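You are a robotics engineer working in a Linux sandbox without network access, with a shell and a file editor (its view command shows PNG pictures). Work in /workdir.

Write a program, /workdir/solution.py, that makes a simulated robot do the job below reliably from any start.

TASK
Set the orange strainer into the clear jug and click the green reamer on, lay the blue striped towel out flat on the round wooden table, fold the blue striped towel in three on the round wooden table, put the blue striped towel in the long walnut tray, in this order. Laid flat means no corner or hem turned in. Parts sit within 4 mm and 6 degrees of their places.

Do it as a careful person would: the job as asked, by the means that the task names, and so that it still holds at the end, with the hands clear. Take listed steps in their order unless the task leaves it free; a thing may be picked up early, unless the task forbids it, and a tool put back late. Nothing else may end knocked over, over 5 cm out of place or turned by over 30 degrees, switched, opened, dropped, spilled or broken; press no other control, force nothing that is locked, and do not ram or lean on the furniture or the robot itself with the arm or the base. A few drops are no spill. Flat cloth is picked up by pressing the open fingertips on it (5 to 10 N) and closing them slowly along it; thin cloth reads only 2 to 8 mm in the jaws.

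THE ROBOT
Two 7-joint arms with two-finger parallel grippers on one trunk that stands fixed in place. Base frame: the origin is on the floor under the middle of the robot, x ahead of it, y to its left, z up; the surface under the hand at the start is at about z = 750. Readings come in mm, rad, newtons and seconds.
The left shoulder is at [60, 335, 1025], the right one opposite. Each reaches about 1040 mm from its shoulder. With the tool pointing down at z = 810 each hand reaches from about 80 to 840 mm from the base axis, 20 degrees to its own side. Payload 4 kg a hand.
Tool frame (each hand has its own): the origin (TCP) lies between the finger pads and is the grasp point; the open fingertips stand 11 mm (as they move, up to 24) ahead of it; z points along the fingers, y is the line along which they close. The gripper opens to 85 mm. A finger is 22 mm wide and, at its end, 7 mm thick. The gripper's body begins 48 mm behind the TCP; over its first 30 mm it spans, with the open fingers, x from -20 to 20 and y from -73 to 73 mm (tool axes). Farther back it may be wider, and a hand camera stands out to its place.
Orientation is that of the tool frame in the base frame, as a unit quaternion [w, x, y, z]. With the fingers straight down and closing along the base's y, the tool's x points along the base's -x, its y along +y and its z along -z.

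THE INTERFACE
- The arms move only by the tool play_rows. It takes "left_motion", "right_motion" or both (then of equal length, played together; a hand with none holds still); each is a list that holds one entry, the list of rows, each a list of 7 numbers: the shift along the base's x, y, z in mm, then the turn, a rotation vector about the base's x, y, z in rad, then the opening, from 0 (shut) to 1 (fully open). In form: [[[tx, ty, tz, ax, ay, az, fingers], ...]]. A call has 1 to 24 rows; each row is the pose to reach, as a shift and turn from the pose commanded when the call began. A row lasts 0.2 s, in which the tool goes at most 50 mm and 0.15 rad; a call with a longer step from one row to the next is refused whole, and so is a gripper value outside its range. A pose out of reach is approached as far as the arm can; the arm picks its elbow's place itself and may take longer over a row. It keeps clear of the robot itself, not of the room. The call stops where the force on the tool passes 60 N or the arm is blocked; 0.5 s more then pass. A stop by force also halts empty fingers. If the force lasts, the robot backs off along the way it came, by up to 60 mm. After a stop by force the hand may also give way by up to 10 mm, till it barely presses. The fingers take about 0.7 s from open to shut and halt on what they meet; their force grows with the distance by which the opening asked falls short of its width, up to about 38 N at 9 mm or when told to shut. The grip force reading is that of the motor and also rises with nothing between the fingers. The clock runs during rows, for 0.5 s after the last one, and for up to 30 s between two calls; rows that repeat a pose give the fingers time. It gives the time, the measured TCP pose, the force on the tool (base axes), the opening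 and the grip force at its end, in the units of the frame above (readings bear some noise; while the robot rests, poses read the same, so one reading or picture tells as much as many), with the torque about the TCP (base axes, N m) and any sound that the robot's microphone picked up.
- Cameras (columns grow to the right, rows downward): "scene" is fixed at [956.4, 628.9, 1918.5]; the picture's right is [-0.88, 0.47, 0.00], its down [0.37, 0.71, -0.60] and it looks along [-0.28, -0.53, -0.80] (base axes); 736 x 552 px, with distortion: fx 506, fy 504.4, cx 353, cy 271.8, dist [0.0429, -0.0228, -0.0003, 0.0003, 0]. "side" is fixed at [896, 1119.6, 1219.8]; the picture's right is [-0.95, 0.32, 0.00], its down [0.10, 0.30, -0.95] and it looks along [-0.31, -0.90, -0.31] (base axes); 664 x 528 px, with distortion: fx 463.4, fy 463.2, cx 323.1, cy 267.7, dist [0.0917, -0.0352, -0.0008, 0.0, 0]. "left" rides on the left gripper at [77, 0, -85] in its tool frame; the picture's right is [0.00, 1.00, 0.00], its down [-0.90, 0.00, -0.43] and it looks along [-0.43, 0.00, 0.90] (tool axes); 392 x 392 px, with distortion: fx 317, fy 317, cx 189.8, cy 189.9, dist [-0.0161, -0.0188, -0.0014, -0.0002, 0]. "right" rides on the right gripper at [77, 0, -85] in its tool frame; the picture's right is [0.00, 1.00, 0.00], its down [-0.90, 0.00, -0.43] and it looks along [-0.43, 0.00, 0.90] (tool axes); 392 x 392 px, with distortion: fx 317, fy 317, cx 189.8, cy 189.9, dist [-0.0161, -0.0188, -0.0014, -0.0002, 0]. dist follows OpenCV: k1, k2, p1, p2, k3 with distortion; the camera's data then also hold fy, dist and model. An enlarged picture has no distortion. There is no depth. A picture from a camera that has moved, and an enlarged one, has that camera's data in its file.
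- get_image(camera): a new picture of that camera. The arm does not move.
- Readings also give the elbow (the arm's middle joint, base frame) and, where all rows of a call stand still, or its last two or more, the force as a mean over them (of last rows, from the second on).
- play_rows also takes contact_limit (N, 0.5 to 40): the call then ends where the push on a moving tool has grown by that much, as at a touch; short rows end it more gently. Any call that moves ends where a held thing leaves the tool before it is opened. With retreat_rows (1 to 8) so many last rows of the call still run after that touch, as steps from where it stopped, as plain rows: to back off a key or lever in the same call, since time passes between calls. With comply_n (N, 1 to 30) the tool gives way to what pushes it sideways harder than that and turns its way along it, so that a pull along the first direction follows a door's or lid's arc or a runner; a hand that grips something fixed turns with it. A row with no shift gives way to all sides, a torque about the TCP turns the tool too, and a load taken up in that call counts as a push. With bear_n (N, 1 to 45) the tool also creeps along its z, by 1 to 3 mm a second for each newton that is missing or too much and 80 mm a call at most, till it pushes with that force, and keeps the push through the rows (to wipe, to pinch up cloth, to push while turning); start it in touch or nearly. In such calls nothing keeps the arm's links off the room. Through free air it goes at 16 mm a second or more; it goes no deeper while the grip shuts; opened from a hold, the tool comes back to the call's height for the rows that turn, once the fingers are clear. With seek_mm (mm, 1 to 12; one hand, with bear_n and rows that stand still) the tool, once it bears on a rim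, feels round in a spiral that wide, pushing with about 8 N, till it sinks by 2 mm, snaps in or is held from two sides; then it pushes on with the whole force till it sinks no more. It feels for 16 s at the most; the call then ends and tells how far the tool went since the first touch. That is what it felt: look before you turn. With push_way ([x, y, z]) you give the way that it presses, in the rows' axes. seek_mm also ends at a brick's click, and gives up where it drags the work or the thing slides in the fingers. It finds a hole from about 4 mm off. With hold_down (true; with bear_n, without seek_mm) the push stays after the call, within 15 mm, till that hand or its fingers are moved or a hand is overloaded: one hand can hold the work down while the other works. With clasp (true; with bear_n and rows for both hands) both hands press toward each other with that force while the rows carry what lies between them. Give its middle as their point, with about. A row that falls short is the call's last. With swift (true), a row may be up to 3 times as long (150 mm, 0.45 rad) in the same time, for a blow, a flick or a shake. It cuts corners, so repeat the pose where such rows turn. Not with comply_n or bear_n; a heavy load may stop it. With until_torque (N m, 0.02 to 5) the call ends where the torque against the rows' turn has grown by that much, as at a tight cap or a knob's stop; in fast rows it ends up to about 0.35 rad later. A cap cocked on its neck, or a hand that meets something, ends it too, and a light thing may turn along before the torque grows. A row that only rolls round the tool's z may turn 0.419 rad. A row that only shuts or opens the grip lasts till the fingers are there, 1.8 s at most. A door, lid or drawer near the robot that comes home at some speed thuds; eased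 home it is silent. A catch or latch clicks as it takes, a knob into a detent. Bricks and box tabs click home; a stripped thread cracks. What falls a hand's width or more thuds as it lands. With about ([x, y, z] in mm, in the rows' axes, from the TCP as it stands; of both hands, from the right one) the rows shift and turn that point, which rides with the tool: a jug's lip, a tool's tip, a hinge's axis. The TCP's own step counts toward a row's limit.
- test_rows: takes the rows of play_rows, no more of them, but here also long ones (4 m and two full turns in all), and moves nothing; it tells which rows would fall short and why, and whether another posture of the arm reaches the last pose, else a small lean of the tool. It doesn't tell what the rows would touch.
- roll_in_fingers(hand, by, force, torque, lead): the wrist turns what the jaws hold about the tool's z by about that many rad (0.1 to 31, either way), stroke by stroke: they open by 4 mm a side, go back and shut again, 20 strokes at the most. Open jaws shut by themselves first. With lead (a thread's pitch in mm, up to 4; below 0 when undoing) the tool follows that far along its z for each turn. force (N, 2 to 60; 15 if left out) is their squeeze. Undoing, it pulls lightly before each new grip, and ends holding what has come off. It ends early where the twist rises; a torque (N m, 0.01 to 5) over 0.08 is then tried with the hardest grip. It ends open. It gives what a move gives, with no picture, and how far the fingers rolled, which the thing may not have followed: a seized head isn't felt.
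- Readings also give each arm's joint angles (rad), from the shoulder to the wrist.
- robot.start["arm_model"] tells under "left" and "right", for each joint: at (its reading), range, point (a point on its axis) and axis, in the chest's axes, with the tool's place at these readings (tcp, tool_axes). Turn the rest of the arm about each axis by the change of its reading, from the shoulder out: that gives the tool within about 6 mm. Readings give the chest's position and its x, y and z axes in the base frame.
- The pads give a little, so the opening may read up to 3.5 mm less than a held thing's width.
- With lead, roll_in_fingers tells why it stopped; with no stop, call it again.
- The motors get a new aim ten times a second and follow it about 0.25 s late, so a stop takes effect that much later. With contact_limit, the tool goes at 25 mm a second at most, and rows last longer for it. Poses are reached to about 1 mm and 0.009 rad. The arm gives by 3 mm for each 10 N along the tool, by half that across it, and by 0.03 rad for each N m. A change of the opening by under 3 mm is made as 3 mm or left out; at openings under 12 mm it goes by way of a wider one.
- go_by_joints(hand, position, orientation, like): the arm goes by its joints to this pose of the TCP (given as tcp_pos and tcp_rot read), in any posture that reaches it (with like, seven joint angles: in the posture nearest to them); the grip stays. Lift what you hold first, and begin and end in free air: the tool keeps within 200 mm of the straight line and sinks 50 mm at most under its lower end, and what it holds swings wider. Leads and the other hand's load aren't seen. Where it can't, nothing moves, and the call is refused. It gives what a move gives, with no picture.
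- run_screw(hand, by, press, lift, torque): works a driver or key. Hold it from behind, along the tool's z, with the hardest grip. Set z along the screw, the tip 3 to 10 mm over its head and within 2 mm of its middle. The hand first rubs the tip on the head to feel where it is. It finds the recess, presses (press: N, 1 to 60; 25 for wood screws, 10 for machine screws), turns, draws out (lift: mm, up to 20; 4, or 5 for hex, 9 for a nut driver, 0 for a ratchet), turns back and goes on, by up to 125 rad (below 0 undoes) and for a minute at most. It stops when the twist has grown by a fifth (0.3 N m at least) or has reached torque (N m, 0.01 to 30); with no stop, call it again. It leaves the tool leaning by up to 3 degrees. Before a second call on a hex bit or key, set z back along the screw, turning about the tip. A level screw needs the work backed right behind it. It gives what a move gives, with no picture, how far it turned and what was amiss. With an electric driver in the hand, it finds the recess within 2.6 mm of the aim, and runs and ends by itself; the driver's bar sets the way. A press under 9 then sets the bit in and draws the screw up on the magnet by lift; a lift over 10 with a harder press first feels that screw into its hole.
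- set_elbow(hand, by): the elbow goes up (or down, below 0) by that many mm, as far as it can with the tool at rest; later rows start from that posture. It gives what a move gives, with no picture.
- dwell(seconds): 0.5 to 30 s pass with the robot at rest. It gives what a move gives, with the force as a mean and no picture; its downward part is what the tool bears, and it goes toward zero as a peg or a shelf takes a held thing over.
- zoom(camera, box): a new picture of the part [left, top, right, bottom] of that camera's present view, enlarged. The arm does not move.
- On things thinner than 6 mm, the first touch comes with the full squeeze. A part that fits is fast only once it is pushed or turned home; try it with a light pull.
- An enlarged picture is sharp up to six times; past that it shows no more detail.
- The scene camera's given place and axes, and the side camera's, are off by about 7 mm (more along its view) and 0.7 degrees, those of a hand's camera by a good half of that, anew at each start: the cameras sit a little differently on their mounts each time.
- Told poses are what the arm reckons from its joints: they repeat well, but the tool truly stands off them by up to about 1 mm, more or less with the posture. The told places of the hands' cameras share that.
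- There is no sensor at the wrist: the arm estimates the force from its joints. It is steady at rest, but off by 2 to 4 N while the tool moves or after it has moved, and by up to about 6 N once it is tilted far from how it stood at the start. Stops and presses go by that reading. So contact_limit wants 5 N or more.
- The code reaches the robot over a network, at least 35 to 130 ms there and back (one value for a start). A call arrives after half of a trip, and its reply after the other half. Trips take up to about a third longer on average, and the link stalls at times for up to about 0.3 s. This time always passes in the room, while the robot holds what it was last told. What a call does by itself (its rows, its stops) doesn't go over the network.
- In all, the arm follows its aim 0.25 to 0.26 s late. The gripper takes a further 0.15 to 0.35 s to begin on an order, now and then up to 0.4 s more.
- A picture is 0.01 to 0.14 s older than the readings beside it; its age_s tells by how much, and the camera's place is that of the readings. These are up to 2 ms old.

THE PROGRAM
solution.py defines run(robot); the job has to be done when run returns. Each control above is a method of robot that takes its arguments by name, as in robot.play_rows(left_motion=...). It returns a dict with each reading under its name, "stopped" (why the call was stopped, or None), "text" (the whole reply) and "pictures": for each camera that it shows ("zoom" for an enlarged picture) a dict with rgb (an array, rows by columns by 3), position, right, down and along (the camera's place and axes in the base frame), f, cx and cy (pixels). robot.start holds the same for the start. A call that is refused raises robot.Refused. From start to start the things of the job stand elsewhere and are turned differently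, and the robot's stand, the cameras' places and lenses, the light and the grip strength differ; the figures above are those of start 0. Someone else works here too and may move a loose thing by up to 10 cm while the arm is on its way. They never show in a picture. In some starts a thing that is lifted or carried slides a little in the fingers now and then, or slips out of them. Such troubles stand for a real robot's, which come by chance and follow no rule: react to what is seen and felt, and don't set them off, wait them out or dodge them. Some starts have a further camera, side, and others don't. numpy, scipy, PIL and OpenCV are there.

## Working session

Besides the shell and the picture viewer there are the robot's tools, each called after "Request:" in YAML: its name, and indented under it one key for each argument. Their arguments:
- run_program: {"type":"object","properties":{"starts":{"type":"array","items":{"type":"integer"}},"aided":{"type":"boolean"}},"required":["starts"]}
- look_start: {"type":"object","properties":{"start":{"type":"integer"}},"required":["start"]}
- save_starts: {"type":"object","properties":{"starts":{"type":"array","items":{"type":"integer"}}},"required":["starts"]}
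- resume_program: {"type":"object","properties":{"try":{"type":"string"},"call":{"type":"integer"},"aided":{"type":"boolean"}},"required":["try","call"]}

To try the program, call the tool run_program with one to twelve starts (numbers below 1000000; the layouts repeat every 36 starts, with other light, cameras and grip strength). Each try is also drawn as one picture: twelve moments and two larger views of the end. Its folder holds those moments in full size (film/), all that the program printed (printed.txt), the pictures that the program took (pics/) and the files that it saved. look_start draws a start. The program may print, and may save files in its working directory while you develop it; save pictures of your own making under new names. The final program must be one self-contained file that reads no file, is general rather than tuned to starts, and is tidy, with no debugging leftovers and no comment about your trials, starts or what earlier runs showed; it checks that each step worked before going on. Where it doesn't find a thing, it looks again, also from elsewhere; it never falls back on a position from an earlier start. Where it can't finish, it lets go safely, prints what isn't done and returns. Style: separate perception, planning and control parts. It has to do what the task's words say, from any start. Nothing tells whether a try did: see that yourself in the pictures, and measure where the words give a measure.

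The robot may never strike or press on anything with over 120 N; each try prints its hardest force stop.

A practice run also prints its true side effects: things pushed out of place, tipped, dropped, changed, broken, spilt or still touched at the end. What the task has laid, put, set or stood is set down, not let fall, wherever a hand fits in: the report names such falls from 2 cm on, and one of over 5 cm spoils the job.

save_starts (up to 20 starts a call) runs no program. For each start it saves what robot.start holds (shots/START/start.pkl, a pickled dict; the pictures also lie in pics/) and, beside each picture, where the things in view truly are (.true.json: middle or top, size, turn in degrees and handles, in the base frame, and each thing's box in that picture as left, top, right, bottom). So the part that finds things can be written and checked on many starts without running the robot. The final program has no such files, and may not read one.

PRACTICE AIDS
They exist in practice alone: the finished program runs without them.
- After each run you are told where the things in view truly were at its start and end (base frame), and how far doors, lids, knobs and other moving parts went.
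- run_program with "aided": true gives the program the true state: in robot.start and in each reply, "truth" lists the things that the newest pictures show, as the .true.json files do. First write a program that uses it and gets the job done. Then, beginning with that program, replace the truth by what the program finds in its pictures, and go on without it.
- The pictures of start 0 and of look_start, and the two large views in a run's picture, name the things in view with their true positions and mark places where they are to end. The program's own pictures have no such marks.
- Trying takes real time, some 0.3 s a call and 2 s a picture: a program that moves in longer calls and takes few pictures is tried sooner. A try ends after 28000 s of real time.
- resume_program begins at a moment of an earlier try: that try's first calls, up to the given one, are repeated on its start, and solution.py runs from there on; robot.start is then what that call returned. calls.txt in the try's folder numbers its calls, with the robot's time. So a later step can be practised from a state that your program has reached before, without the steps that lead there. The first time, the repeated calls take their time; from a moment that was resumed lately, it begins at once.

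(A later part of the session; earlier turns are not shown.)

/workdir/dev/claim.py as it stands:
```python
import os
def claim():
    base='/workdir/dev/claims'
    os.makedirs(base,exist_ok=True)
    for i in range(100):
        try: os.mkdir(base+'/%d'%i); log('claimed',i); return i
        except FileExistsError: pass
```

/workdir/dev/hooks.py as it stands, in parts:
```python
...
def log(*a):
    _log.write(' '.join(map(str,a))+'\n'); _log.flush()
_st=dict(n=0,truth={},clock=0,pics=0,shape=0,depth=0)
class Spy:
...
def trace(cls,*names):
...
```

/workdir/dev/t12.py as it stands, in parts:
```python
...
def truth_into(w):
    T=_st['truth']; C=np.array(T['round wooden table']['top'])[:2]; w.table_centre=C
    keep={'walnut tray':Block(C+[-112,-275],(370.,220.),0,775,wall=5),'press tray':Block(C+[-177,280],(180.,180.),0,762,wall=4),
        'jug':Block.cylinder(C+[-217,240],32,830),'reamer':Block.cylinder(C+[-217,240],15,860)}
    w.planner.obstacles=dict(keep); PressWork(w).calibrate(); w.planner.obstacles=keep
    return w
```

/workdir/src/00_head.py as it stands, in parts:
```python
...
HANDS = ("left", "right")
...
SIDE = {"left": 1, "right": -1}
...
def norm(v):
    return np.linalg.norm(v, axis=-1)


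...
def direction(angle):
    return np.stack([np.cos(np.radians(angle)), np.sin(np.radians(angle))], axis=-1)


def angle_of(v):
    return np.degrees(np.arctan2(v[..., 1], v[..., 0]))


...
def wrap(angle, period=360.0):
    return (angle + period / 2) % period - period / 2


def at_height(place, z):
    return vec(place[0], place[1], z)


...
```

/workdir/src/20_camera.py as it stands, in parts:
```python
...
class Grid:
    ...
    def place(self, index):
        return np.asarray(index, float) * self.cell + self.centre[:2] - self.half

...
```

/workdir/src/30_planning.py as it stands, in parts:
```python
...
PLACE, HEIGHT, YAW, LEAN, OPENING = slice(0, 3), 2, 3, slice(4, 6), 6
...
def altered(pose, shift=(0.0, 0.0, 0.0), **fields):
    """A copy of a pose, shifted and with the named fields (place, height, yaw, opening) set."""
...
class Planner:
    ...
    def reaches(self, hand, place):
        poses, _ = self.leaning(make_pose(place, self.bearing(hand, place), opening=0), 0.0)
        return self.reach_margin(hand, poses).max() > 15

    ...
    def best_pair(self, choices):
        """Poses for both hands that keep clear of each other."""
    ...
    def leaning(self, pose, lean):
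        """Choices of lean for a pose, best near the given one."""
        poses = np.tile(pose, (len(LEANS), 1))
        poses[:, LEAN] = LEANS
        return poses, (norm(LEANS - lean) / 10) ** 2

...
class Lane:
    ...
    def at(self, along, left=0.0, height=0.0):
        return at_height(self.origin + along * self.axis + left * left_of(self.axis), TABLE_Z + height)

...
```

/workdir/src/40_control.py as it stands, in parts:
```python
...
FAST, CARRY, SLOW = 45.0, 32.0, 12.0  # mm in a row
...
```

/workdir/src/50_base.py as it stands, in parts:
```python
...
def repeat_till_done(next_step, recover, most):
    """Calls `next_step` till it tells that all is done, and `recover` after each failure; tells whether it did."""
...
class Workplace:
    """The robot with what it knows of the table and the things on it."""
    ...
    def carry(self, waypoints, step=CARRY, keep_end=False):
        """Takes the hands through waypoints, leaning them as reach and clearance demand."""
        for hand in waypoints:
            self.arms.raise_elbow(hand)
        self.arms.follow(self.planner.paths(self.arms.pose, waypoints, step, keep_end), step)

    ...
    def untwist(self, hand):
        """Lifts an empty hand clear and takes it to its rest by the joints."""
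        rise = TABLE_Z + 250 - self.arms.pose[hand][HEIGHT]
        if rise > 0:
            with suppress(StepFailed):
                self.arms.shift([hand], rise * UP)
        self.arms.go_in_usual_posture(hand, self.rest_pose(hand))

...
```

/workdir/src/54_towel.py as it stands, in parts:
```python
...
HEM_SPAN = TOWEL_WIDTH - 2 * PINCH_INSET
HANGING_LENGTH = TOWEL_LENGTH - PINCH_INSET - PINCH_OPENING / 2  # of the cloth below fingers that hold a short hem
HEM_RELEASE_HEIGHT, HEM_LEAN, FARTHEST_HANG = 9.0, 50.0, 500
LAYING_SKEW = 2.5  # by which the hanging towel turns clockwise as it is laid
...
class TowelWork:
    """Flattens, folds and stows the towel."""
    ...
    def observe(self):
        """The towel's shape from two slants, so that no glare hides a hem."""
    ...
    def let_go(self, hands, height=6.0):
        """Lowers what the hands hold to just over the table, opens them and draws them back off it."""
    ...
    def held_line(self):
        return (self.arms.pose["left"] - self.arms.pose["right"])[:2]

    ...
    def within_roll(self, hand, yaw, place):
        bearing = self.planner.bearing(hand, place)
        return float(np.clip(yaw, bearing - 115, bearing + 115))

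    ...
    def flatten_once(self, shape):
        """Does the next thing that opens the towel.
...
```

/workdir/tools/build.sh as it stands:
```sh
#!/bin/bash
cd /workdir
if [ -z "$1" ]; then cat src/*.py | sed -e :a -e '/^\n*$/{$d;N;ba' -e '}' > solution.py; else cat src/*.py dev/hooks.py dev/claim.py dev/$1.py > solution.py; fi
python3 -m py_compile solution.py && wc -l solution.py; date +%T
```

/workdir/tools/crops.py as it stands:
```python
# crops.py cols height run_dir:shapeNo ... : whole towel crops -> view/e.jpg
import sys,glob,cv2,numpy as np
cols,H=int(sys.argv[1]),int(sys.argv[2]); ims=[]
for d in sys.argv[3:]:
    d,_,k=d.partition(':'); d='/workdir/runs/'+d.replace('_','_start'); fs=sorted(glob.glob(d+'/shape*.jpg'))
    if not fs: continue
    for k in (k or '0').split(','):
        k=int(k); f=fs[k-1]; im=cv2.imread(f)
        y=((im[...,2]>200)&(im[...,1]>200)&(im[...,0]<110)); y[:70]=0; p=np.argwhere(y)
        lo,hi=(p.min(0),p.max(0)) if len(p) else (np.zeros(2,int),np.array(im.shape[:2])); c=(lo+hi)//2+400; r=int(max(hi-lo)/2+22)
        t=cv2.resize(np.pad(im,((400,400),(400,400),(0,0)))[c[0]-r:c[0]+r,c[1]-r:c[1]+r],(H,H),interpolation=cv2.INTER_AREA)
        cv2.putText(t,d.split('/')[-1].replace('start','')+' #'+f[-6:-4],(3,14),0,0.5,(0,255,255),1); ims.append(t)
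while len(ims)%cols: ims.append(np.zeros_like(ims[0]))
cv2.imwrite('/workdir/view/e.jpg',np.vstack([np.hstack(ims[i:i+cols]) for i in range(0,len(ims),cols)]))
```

View /workdir/view/e.jpg

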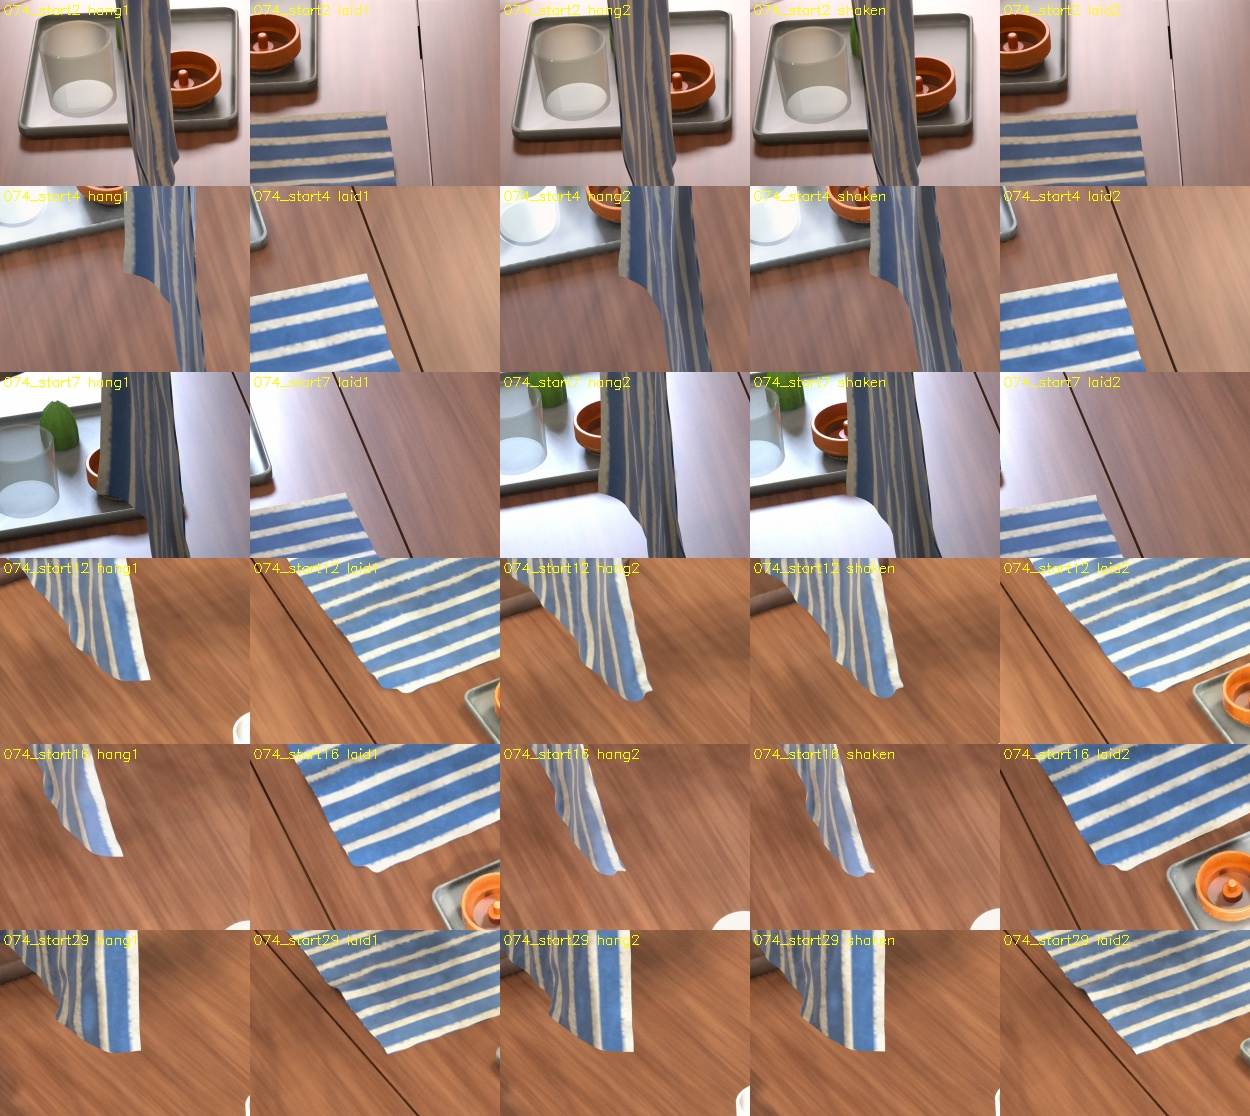

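```bash
cd /workdir; cat > dev/t14.py <<'E'
# stations: along offset from far, left, height offset from hang, tilt (left hand higher)
VARIANTS={
 'obl':[(-60,30,45,0),(0,70,30,0),(-70,0,-25,0),(-100,-25,-45,0)],
 'zip':[(-60,-20,55,40),(0,-40,45,40),(-100,-40,-35,40),(-140,-30,-70,30)],
 'zipobl':[(-60,0,55,40),(0,10,45,40),(-45,10,8,40),(-100,-45,-35,40),(-140,-50,-70,30)],
 'dfirst':[(-60,60,55,-30),(0,100,45,-30),(-55,40,0,-30),(-110,35,-45,-30)],
}
def carry_tilted(self, stations, tilts, span, across, lean):
    start, line = (self.arms.pose["left"] + self.arms.pose["right"])[PLACE] / 2, self.held_line()
    turn = wrap(across - angle_of(line))
    middles = [start + (stations[0] - start) * share for share in (0.25, 0.5, 0.75)] + list(stations)
    shares = [0.25, 0.5, 0.75] + [1.0] * len(stations); tilts=[0,0,tilts[0]/2]+list(tilts)
    halves = [at_height(direction(angle_of(line) + share * turn) * np.sqrt((norm(line) + share * (span - norm(line)))**2-t*t) / 2,t/2) for share,t in zip(shares,tilts)]
    waypoints = {}
    for hand in HANDS:
        pose, inward = self.arms.pose[hand], across + 180 * (hand == "left")
        miss = inward - pose[YAW] - turn
        yaw = pose[YAW] + turn + wrap(miss, 180)
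        yaw = self.within_roll(hand, yaw, stations[-1][:2] + SIDE[hand] * halves[-1][:2])
        waypoints[hand] = [altered(pose, SIDE[hand] * half, place=middle, yaw=pose[YAW] + share * (yaw - pose[YAW])) for middle, half, share in zip(middles, halves, shares)]
    ends = self.planner.best_pair({hand: self.planner.leaning(waypoints[hand][-1], lean) for hand in HANDS})
    waypoints = {hand: waypoints[hand][:-1] + [ends[hand]] for hand in HANDS}
    self.place.carry(waypoints, CARRY, keep_end=True)
N=[0]
def lay_inward(self):
    N[0]+=1; hang = HANGING_LENGTH; S=VARIANTS[V]
    far = next(along for along in range(FARTHEST_HANG, 0, -10) if all(self.planner.reaches(
        hand, self.lane.at(along, S[1][1]+SIDE[hand] * HEM_SPAN / 2, hang + S[1][2]+SIDE[hand]*S[1][3]/2)) for hand in HANDS))
    end = np.clip(far - hang - 55, 5, 20); log('   far',far)
    st=[(far+a,l,hang+h,t) for a,l,h,t in S]+[(far-280,S[-1][1]/4,175,0),(end+40,0,50,0),(end,0,38,0)]
    span = np.clip(norm(self.held_line()), HEM_SPAN - 8, HEM_SPAN + 15); slope=np.tan(np.radians(LAYING_SKEW))
    carry_tilted(self,[self.lane.at(a,l+slope*(a-end),h) for a,l,h,t in st],[s[3] for s in st],span,self.lane.angle+90+LAYING_SKEW,-HEM_LEAN*self.lane.axis)
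    self.let_go(HANDS, HEM_RELEASE_HEIGHT)
TowelWork.lay_inward=lay_inward; trace(TowelWork,'lay_inward')
def run(robot):
    global V
    robot=Spy(robot); V=list(VARIANTS)[claim()%len(VARIANTS)]; log('Variant',V)
    w=Workplace(robot)
    for h in HANDS: w.untwist(h)
    truth_into(w)
    tw=TowelWork(w); log('lane',tw.lane.origin-w.table_centre,tw.lane.angle)
    def step():
        shape=tw.observe(); tw.expected=tw.lane.at(200)
        if _st['clock']>150 or N[0]: log('STOP'); return True
        tw.touch_ups=[]; tw.flatten_once(shape); return False
    repeat_till_done(step,tw.put_down_what_is_held,60); log('DONE',tw.done,_st['clock'])
E
sed -n '/^def truth_into/,$p' dev/t12.py >> dev/t14.py; rm -rf dev/claims; tools/build.sh t14
```

```text
2117 solution.py
04:03:17
```

Request:
run_program:
  starts: [12,16,35,48,52,71,84,88,107,120,124,143]
  aided: true

```text
start 12: the program ran to its end; ended at 142 s after 51 calls; force stops 0; side effects: none; picture: runs/075_start12/film.png
truly, at the start (base frame, mm): press jug middle [616.0, -141.0, 784.0], turned -90.0 degrees; press strainer middle [701.0, -141.0, 767.0], turned -90.0 degrees; reamer middle [656.0, -56.0, 776.0], turned -90.0 degrees; blue striped towel middle [586.0, -368.0, 770.0], its own corners [[476.0, -325.0, 756.0], [485.0, -433.0, 753.0], [614.0, -395.0, 780.0], [683.0, -305.0, 751.0]], 24% lying open; round wooden table top [833.0, -381.0, 750.0], turned -90.0 degrees; long walnut tray inside top [721.0, -656.0, 755.0], turned -90.0 degrees; press tray middle [656.0, -101.0, 756.0], turned -90.0 degrees
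truly, at the end (base frame, mm): press jug middle [616.0, -141.0, 784.0], turned -90.0 degrees; press strainer middle [701.0, -141.0, 767.0], turned -90.0 degrees; reamer middle [656.0, -56.0, 776.0], turned -90.0 degrees; blue striped towel middle [568.0, -373.0, 753.0], its own corners [[353.0, -225.0, 751.0], [366.0, -510.0, 760.0], [797.0, -507.0, 751.0], [745.0, -218.0, 751.0]], 92% lying open; round wooden table top [833.0, -381.0, 750.0], turned -90.0 degrees; long walnut tray inside top [721.0, -656.0, 755.0], turned -90.0 degrees; checked napkin middle [348.0, 536.0, 619.0], its own corners [[449.0, 600.0, 601.0], [445.0, 515.0, 601.0], [367.0, 398.0, 601.0], [273.0, 579.0, 605.0]], 29% lying open

start 16: the program ran to its end; ended at 133 s after 52 calls; force stops 0; side effects: none; picture: runs/075_start16/film.png
truly, at the start (base frame, mm): press jug middle [616.0, -141.0, 784.0], turned -90.0 degrees; press strainer middle [701.0, -141.0, 767.0], turned -90.0 degrees; reamer middle [656.0, -56.0, 776.0], turned -90.0 degrees; blue striped towel middle [586.0, -368.0, 770.0], its own corners [[476.0, -325.0, 756.0], [485.0, -433.0, 753.0], [614.0, -395.0, 780.0], [683.0, -305.0, 751.0]], 24% lying open; round wooden table top [833.0, -381.0, 750.0], turned -90.0 degrees; long walnut tray inside top [721.0, -656.0, 755.0], turned -90.0 degrees; press tray middle [656.0, -101.0, 756.0], turned -90.0 degrees
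truly, at the end (base frame, mm): press jug middle [616.0, -141.0, 784.0], turned -90.0 degrees; press strainer middle [701.0, -141.0, 767.0], turned -90.0 degrees; reamer middle [656.0, -56.0, 776.0], turned -90.0 degrees; blue striped towel middle [595.0, -374.0, 751.0], its own corners [[369.0, -242.0, 751.0], [399.0, -528.0, 756.0], [825.0, -504.0, 751.0], [802.0, -211.0, 751.0]], 98% lying open; round wooden table top [833.0, -381.0, 750.0], turned -90.0 degrees; long walnut tray inside top [721.0, -656.0, 755.0], turned -90.0 degrees; checked napkin middle [348.0, 536.0, 619.0], its own corners [[449.0, 600.0, 601.0], [445.0, 515.0, 601.0], [367.0, 398.0, 601.0], [273.0, 579.0, 605.0]], 29% lying open

start 35: the program ran to its end; ended at 130 s after 52 calls; force stops 0; side effects: none; picture: runs/075_start35/film.png
truly, at the start (base frame, mm): press jug middle [616.0, -141.0, 784.0], turned -90.0 degrees; press strainer middle [701.0, -141.0, 767.0], turned -90.0 degrees; reamer middle [656.0, -56.0, 776.0], turned -90.0 degrees; blue striped towel middle [586.0, -368.0, 770.0], its own corners [[476.0, -325.0, 756.0], [485.0, -433.0, 753.0], [614.0, -395.0, 780.0], [683.0, -305.0, 751.0]], 24% lying open; round wooden table top [833.0, -381.0, 750.0], turned -90.0 degrees; long walnut tray inside top [721.0, -656.0, 755.0], turned -90.0 degrees; press tray middle [656.0, -101.0, 756.0], turned -90.0 degrees
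truly, at the end (base frame, mm): press jug middle [616.0, -141.0, 784.0], turned -90.0 degrees; press strainer middle [701.0, -141.0, 767.0], turned -90.0 degrees; reamer middle [656.0, -56.0, 776.0], turned -90.0 degrees; blue striped towel middle [582.0, -375.0, 751.0], its own corners [[365.0, -231.0, 751.0], [375.0, -519.0, 757.0], [804.0, -516.0, 751.0], [801.0, -223.0, 751.0]], 99% lying open; round wooden table top [833.0, -381.0, 750.0], turned -90.0 degrees; long walnut tray inside top [721.0, -656.0, 755.0], turned -90.0 degrees; checked napkin middle [348.0, 536.0, 619.0], its own corners [[449.0, 600.0, 601.0], [445.0, 515.0, 601.0], [367.0, 398.0, 601.0], [273.0, 579.0, 605.0]], 29% lying open

start 48: the program ran to its end; ended at 134 s after 51 calls; force stops 0; side effects: none; picture: runs/075_start48/film.png
truly, at the start (base frame, mm): press jug middle [616.0, -141.0, 784.0], turned -90.0 degrees; press strainer middle [701.0, -141.0, 767.0], turned -90.0 degrees; reamer middle [656.0, -56.0, 776.0], turned -90.0 degrees; blue striped towel middle [586.0, -368.0, 770.0], its own corners [[476.0, -325.0, 756.0], [485.0, -433.0, 753.0], [614.0, -395.0, 780.0], [683.0, -305.0, 751.0]], 24% lying open; round wooden table top [833.0, -381.0, 750.0], turned -90.0 degrees; long walnut tray inside top [721.0, -656.0, 755.0], turned -90.0 degrees; press tray middle [656.0, -101.0, 756.0], turned -90.0 degrees
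truly, at the end (base frame, mm): press jug middle [616.0, -141.0, 784.0], turned -90.0 degrees; press strainer middle [701.0, -141.0, 767.0], turned -90.0 degrees; reamer middle [656.0, -56.0, 776.0], turned -90.0 degrees; blue striped towel middle [575.0, -360.0, 752.0], its own corners [[351.0, -234.0, 751.0], [382.0, -521.0, 751.0], [816.0, -471.0, 751.0], [694.0, -277.0, 751.0]], 92% lying open; round wooden table top [833.0, -381.0, 750.0], turned -90.0 degrees; long walnut tray inside top [721.0, -656.0, 755.0], turned -90.0 degrees; checked napkin middle [348.0, 536.0, 619.0], its own corners [[449.0, 600.0, 601.0], [445.0, 515.0, 601.0], [367.0, 398.0, 601.0], [273.0, 579.0, 605.0]], 29% lying open

start 52: the program ran to its end; ended at 134 s after 51 calls; force stops 0; side effects: none; picture: runs/075_start52/film.png
truly, at the start (base frame, mm): press jug middle [616.0, -141.0, 784.0], turned -90.0 degrees; press strainer middle [701.0, -141.0, 767.0], turned -90.0 degrees; reamer middle [656.0, -56.0, 776.0], turned -90.0 degrees; blue striped towel middle [586.0, -368.0, 770.0], its own corners [[476.0, -325.0, 756.0], [485.0, -433.0, 753.0], [614.0, -395.0, 780.0], [683.0, -305.0, 751.0]], 24% lying open; round wooden table top [833.0, -381.0, 750.0], turned -90.0 degrees; long walnut tray inside top [721.0, -656.0, 755.0], turned -90.0 degrees; press tray middle [656.0, -101.0, 756.0], turned -90.0 degrees
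truly, at the end (base frame, mm): press jug middle [616.0, -141.0, 784.0], turned -90.0 degrees; press strainer middle [701.0, -141.0, 767.0], turned -90.0 degrees; reamer middle [656.0, -56.0, 776.0], turned -90.0 degrees; blue striped towel middle [585.0, -375.0, 752.0], its own corners [[373.0, -238.0, 751.0], [394.0, -512.0, 764.0], [804.0, -519.0, 751.0], [803.0, -226.0, 751.0]], 94% lying open; round wooden table top [833.0, -381.0, 750.0], turned -90.0 degrees; long walnut tray inside top [721.0, -656.0, 755.0], turned -90.0 degrees; checked napkin middle [348.0, 536.0, 619.0], its own corners [[449.0, 600.0, 601.0], [445.0, 515.0, 601.0], [367.0, 398.0, 601.0], [273.0, 579.0, 605.0]], 29% lying open

start 71: the program ran to its end; ended at 136 s after 51 calls; force stops 0; side effects: none; picture: runs/075_start71/film.png
truly, at the start (base frame, mm): press jug middle [616.0, -141.0, 784.0], turned -90.0 degrees; press strainer middle [701.0, -141.0, 767.0], turned -90.0 degrees; reamer middle [656.0, -56.0, 776.0], turned -90.0 degrees; blue striped towel middle [586.0, -368.0, 770.0], its own corners [[476.0, -325.0, 756.0], [485.0, -433.0, 753.0], [614.0, -395.0, 780.0], [683.0, -305.0, 751.0]], 24% lying open; round wooden table top [833.0, -381.0, 750.0], turned -90.0 degrees; long walnut tray inside top [721.0, -656.0, 755.0], turned -90.0 degrees; press tray middle [656.0, -101.0, 756.0], turned -90.0 degrees
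truly, at the end (base frame, mm): press jug middle [616.0, -141.0, 784.0], turned -90.0 degrees; press strainer middle [701.0, -141.0, 767.0], turned -90.0 degrees; reamer middle [656.0, -56.0, 776.0], turned -90.0 degrees; blue striped towel middle [561.0, -369.0, 752.0], its own corners [[352.0, -231.0, 754.0], [369.0, -522.0, 757.0], [799.0, -483.0, 751.0], [667.0, -263.0, 751.0]], 91% lying open; round wooden table top [833.0, -381.0, 750.0], turned -90.0 degrees; long walnut tray inside top [721.0, -656.0, 755.0], turned -90.0 degrees; checked napkin middle [348.0, 536.0, 619.0], its own corners [[449.0, 600.0, 601.0], [445.0, 515.0, 601.0], [367.0, 398.0, 601.0], [273.0, 579.0, 605.0]], 29% lying open

start 84: the program ran to its end; ended at 128 s after 52 calls; force stops 0; side effects: none; picture: runs/075_start84/film.png
truly, at the start (base frame, mm): press jug middle [616.0, -141.0, 784.0], turned -90.0 degrees; press strainer middle [701.0, -141.0, 767.0], turned -90.0 degrees; reamer middle [656.0, -56.0, 776.0], turned -90.0 degrees; blue striped towel middle [586.0, -368.0, 770.0], its own corners [[476.0, -325.0, 756.0], [485.0, -433.0, 753.0], [614.0, -395.0, 780.0], [683.0, -305.0, 751.0]], 24% lying open; round wooden table top [833.0, -381.0, 750.0], turned -90.0 degrees; long walnut tray inside top [721.0, -656.0, 755.0], turned -90.0 degrees; press tray middle [656.0, -101.0, 756.0], turned -90.0 degrees
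truly, at the end (base frame, mm): press jug middle [616.0, -141.0, 784.0], turned -90.0 degrees; press strainer middle [701.0, -141.0, 767.0], turned -90.0 degrees; reamer middle [656.0, -56.0, 776.0], turned -90.0 degrees; blue striped towel middle [586.0, -372.0, 751.0], its own corners [[365.0, -236.0, 751.0], [383.0, -523.0, 763.0], [811.0, -510.0, 751.0], [801.0, -218.0, 751.0]], 98% lying open; round wooden table top [833.0, -381.0, 750.0], turned -90.0 degrees; long walnut tray inside top [721.0, -656.0, 755.0], turned -90.0 degrees; checked napkin middle [348.0, 536.0, 619.0], its own corners [[449.0, 600.0, 601.0], [445.0, 515.0, 601.0], [367.0, 398.0, 601.0], [273.0, 579.0, 605.0]], 29% lying open

start 88: the program ran to its end; ended at 137 s after 53 calls; force stops 0; side effects: none; picture: runs/075_start88/film.png
truly, at the start (base frame, mm): press jug middle [616.0, -141.0, 784.0], turned -90.0 degrees; press strainer middle [701.0, -141.0, 767.0], turned -90.0 degrees; reamer middle [656.0, -56.0, 776.0], turned -90.0 degrees; blue striped towel middle [586.0, -368.0, 770.0], its own corners [[476.0, -325.0, 756.0], [485.0, -433.0, 753.0], [614.0, -395.0, 780.0], [683.0, -305.0, 751.0]], 24% lying open; round wooden table top [833.0, -381.0, 750.0], turned -90.0 degrees; long walnut tray inside top [721.0, -656.0, 755.0], turned -90.0 degrees; press tray middle [656.0, -101.0, 756.0], turned -90.0 degrees
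truly, at the end (base frame, mm): press jug middle [616.0, -141.0, 784.0], turned -90.0 degrees; press strainer middle [701.0, -141.0, 767.0], turned -90.0 degrees; reamer middle [656.0, -56.0, 776.0], turned -90.0 degrees; blue striped towel middle [558.0, -386.0, 754.0], its own corners [[354.0, -232.0, 756.0], [364.0, -520.0, 751.0], [777.0, -527.0, 751.0], [687.0, -264.0, 751.0]], 89% lying open; round wooden table top [833.0, -381.0, 750.0], turned -90.0 degrees; long walnut tray inside top [721.0, -656.0, 755.0], turned -90.0 degrees; checked napkin middle [348.0, 536.0, 619.0], its own corners [[449.0, 600.0, 601.0], [445.0, 515.0, 601.0], [367.0, 398.0, 601.0], [273.0, 579.0, 605.0]], 29% lying open

start 107: the program ran to its end; ended at 142 s after 55 calls; force stops 0; side effects: none; picture: runs/075_start107/film.png
truly, at the start (base frame, mm): press jug middle [616.0, -141.0, 784.0], turned -90.0 degrees; press strainer middle [701.0, -141.0, 767.0], turned -90.0 degrees; reamer middle [656.0, -56.0, 776.0], turned -90.0 degrees; blue striped towel middle [586.0, -368.0, 770.0], its own corners [[476.0, -325.0, 756.0], [485.0, -433.0, 753.0], [614.0, -395.0, 780.0], [683.0, -305.0, 751.0]], 24% lying open; round wooden table top [833.0, -381.0, 750.0], turned -90.0 degrees; long walnut tray inside top [721.0, -656.0, 755.0], turned -90.0 degrees; press tray middle [656.0, -101.0, 756.0], turned -90.0 degrees
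truly, at the end (base frame, mm): press jug middle [616.0, -141.0, 784.0], turned -90.0 degrees; press strainer middle [701.0, -141.0, 767.0], turned -90.0 degrees; reamer middle [656.0, -56.0, 776.0], turned -90.0 degrees; blue striped towel middle [560.0, -367.0, 761.0], its own corners [[716.0, -356.0, 758.0], [612.0, -395.0, 758.0], [464.0, -316.0, 751.0], [440.0, -307.0, 764.0]], 25% lying open; round wooden table top [833.0, -381.0, 750.0], turned -90.0 degrees; long walnut tray inside top [721.0, -656.0, 755.0], turned -90.0 degrees; checked napkin middle [348.0, 536.0, 619.0], its own corners [[449.0, 600.0, 601.0], [445.0, 515.0, 601.0], [367.0, 398.0, 601.0], [273.0, 579.0, 605.0]], 29% lying open
Trying anew: what was held has slipped

start 120: the program ran to its end; ended at 134 s after 52 calls; force stops 0; side effects: none; picture: runs/075_start120/film.png
truly, at the start (base frame, mm): press jug middle [616.0, -141.0, 784.0], turned -90.0 degrees; press strainer middle [701.0, -141.0, 767.0], turned -90.0 degrees; reamer middle [656.0, -56.0, 776.0], turned -90.0 degrees; blue striped towel middle [586.0, -368.0, 770.0], its own corners [[476.0, -325.0, 756.0], [485.0, -433.0, 753.0], [614.0, -395.0, 780.0], [683.0, -305.0, 751.0]], 24% lying open; round wooden table top [833.0, -381.0, 750.0], turned -90.0 degrees; long walnut tray inside top [721.0, -656.0, 755.0], turned -90.0 degrees; press tray middle [656.0, -101.0, 756.0], turned -90.0 degrees
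truly, at the end (base frame, mm): press jug middle [616.0, -141.0, 784.0], turned -90.0 degrees; press strainer middle [701.0, -141.0, 767.0], turned -90.0 degrees; reamer middle [656.0, -56.0, 776.0], turned -90.0 degrees; blue striped towel middle [581.0, -375.0, 751.0], its own corners [[368.0, -221.0, 751.0], [369.0, -513.0, 751.0], [800.0, -523.0, 751.0], [802.0, -230.0, 751.0]], 97% lying open; round wooden table top [833.0, -381.0, 750.0], turned -90.0 degrees; long walnut tray inside top [721.0, -656.0, 755.0], turned -90.0 degrees; checked napkin middle [348.0, 536.0, 619.0], its own corners [[449.0, 600.0, 601.0], [445.0, 515.0, 601.0], [367.0, 398.0, 601.0], [273.0, 579.0, 605.0]], 29% lying open

start 124: the program ran to its end; ended at 134 s after 51 calls; force stops 0; side effects: none; picture: runs/075_start124/film.png
truly, at the start (base frame, mm): press jug middle [616.0, -141.0, 784.0], turned -90.0 degrees; press strainer middle [701.0, -141.0, 767.0], turned -90.0 degrees; reamer middle [656.0, -56.0, 776.0], turned -90.0 degrees; blue striped towel middle [586.0, -368.0, 770.0], its own corners [[476.0, -325.0, 756.0], [485.0, -433.0, 753.0], [614.0, -395.0, 780.0], [683.0, -305.0, 751.0]], 24% lying open; round wooden table top [833.0, -381.0, 750.0], turned -90.0 degrees; long walnut tray inside top [721.0, -656.0, 755.0], turned -90.0 degrees; press tray middle [656.0, -101.0, 756.0], turned -90.0 degrees
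truly, at the end (base frame, mm): press jug middle [616.0, -141.0, 784.0], turned -90.0 degrees; press strainer middle [701.0, -141.0, 767.0], turned -90.0 degrees; reamer middle [656.0, -56.0, 776.0], turned -90.0 degrees; blue striped towel middle [557.0, -375.0, 754.0], its own corners [[377.0, -235.0, 752.0], [374.0, -512.0, 771.0], [786.0, -494.0, 751.0], [701.0, -238.0, 751.0]], 85% lying open; round wooden table top [833.0, -381.0, 750.0], turned -90.0 degrees; long walnut tray inside top [721.0, -656.0, 755.0], turned -90.0 degrees; checked napkin middle [348.0, 536.0, 619.0], its own corners [[449.0, 600.0, 601.0], [445.0, 515.0, 601.0], [367.0, 398.0, 601.0], [273.0, 579.0, 605.0]], 29% lying open

start 143: the program ran to its end; ended at 131 s after 51 calls; force stops 0; side effects: none; picture: runs/075_start143/film.png
truly, at the start (base frame, mm): press jug middle [616.0, -141.0, 784.0], turned -90.0 degrees; press strainer middle [701.0, -141.0, 767.0], turned -90.0 degrees; reamer middle [656.0, -56.0, 776.0], turned -90.0 degrees; blue striped towel middle [586.0, -368.0, 770.0], its own corners [[476.0, -325.0, 756.0], [485.0, -433.0, 753.0], [614.0, -395.0, 780.0], [683.0, -305.0, 751.0]], 24% lying open; round wooden table top [833.0, -381.0, 750.0], turned -90.0 degrees; long walnut tray inside top [721.0, -656.0, 755.0], turned -90.0 degrees; press tray middle [656.0, -101.0, 756.0], turned -90.0 degrees
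truly, at the end (base frame, mm): press jug middle [616.0, -141.0, 784.0], turned -90.0 degrees; press strainer middle [701.0, -141.0, 767.0], turned -90.0 degrees; reamer middle [656.0, -56.0, 776.0], turned -90.0 degrees; blue striped towel middle [551.0, -379.0, 753.0], its own corners [[378.0, -231.0, 785.0], [450.0, -502.0, 764.0], [778.0, -500.0, 751.0], [666.0, -270.0, 751.0]], 82% lying open; round wooden table top [833.0, -381.0, 750.0], turned -90.0 degrees; long walnut tray inside top [721.0, -656.0, 755.0], turned -90.0 degrees; checked napkin middle [348.0, 536.0, 619.0], its own corners [[449.0, 600.0, 601.0], [445.0, 515.0, 601.0], [367.0, 398.0, 601.0], [273.0, 579.0, 605.0]], 29% lying open
```

```bash
cd /workdir; python3 tools/seq.py 075 | sort -k2,2; grep -h "   far" runs/075_*/log.txt | tr '\n' ' '; python3 tools/crops.py 6 270 $(python3 tools/seq.py 075 | sort -k2,2 | sed 's/_start/_/; s/ .*//')
```

```text
075_start120 dfirst loosen #2 A0.55 | IN #3 g12/70 [292,431,293,434]^13 STOP DONE 0 134.1
075_start35 dfirst loosen #2 A0.55 | IN #3 g11/65 [288,429,293,436]^18 STOP DONE 0 129.8
075_start52 dfirst loosen #2 A0.54 | IN #3 g9/71 [274,410,293,430]^28 STOP DONE 0 133.8
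075_start107 obl loosen #2 A0.55 | IN <what was held has slipped> #3 A0.24 STOP DONE 0 141.7
075_start16 obl loosen #2 A0.54 | IN #3 g13/67 [287,426,293,434]^20 STOP DONE 0 133.1
075_start84 obl loosen #2 A0.54 | IN #3 g11/70 [287,428,292,436]^23 STOP DONE 0 127.8
075_start124 zip loosen #2 A0.54 | IN #3 A0.86 STOP DONE 0 134.1
075_start143 zip loosen #2 A0.56 | IN #3 A0.82 STOP DONE 0 130.5
075_start71 zip loosen #2 A0.55 | IN #3 g42/56 [291,431,256,316]^21 STOP DONE 0 135.6
075_start12 zipobl loosen #2 A0.54 | IN #3 g19/65 [285,431,293,392]^21 STOP DONE 0 142.2
075_start48 zipobl loosen #2 A0.55 | IN #3 g41/43 [288,436,229,345]^21 STOP DONE 0 133.8
075_start88 zipobl loosen #2 A0.55 | IN #3 g20/72 [288,413,277,334]^31 STOP DONE 0 136.8
   far 500    far 470    far 500    far 430    far 420    far 500    far 500    far 460    far 500    far 430    far 500    far 460 
```

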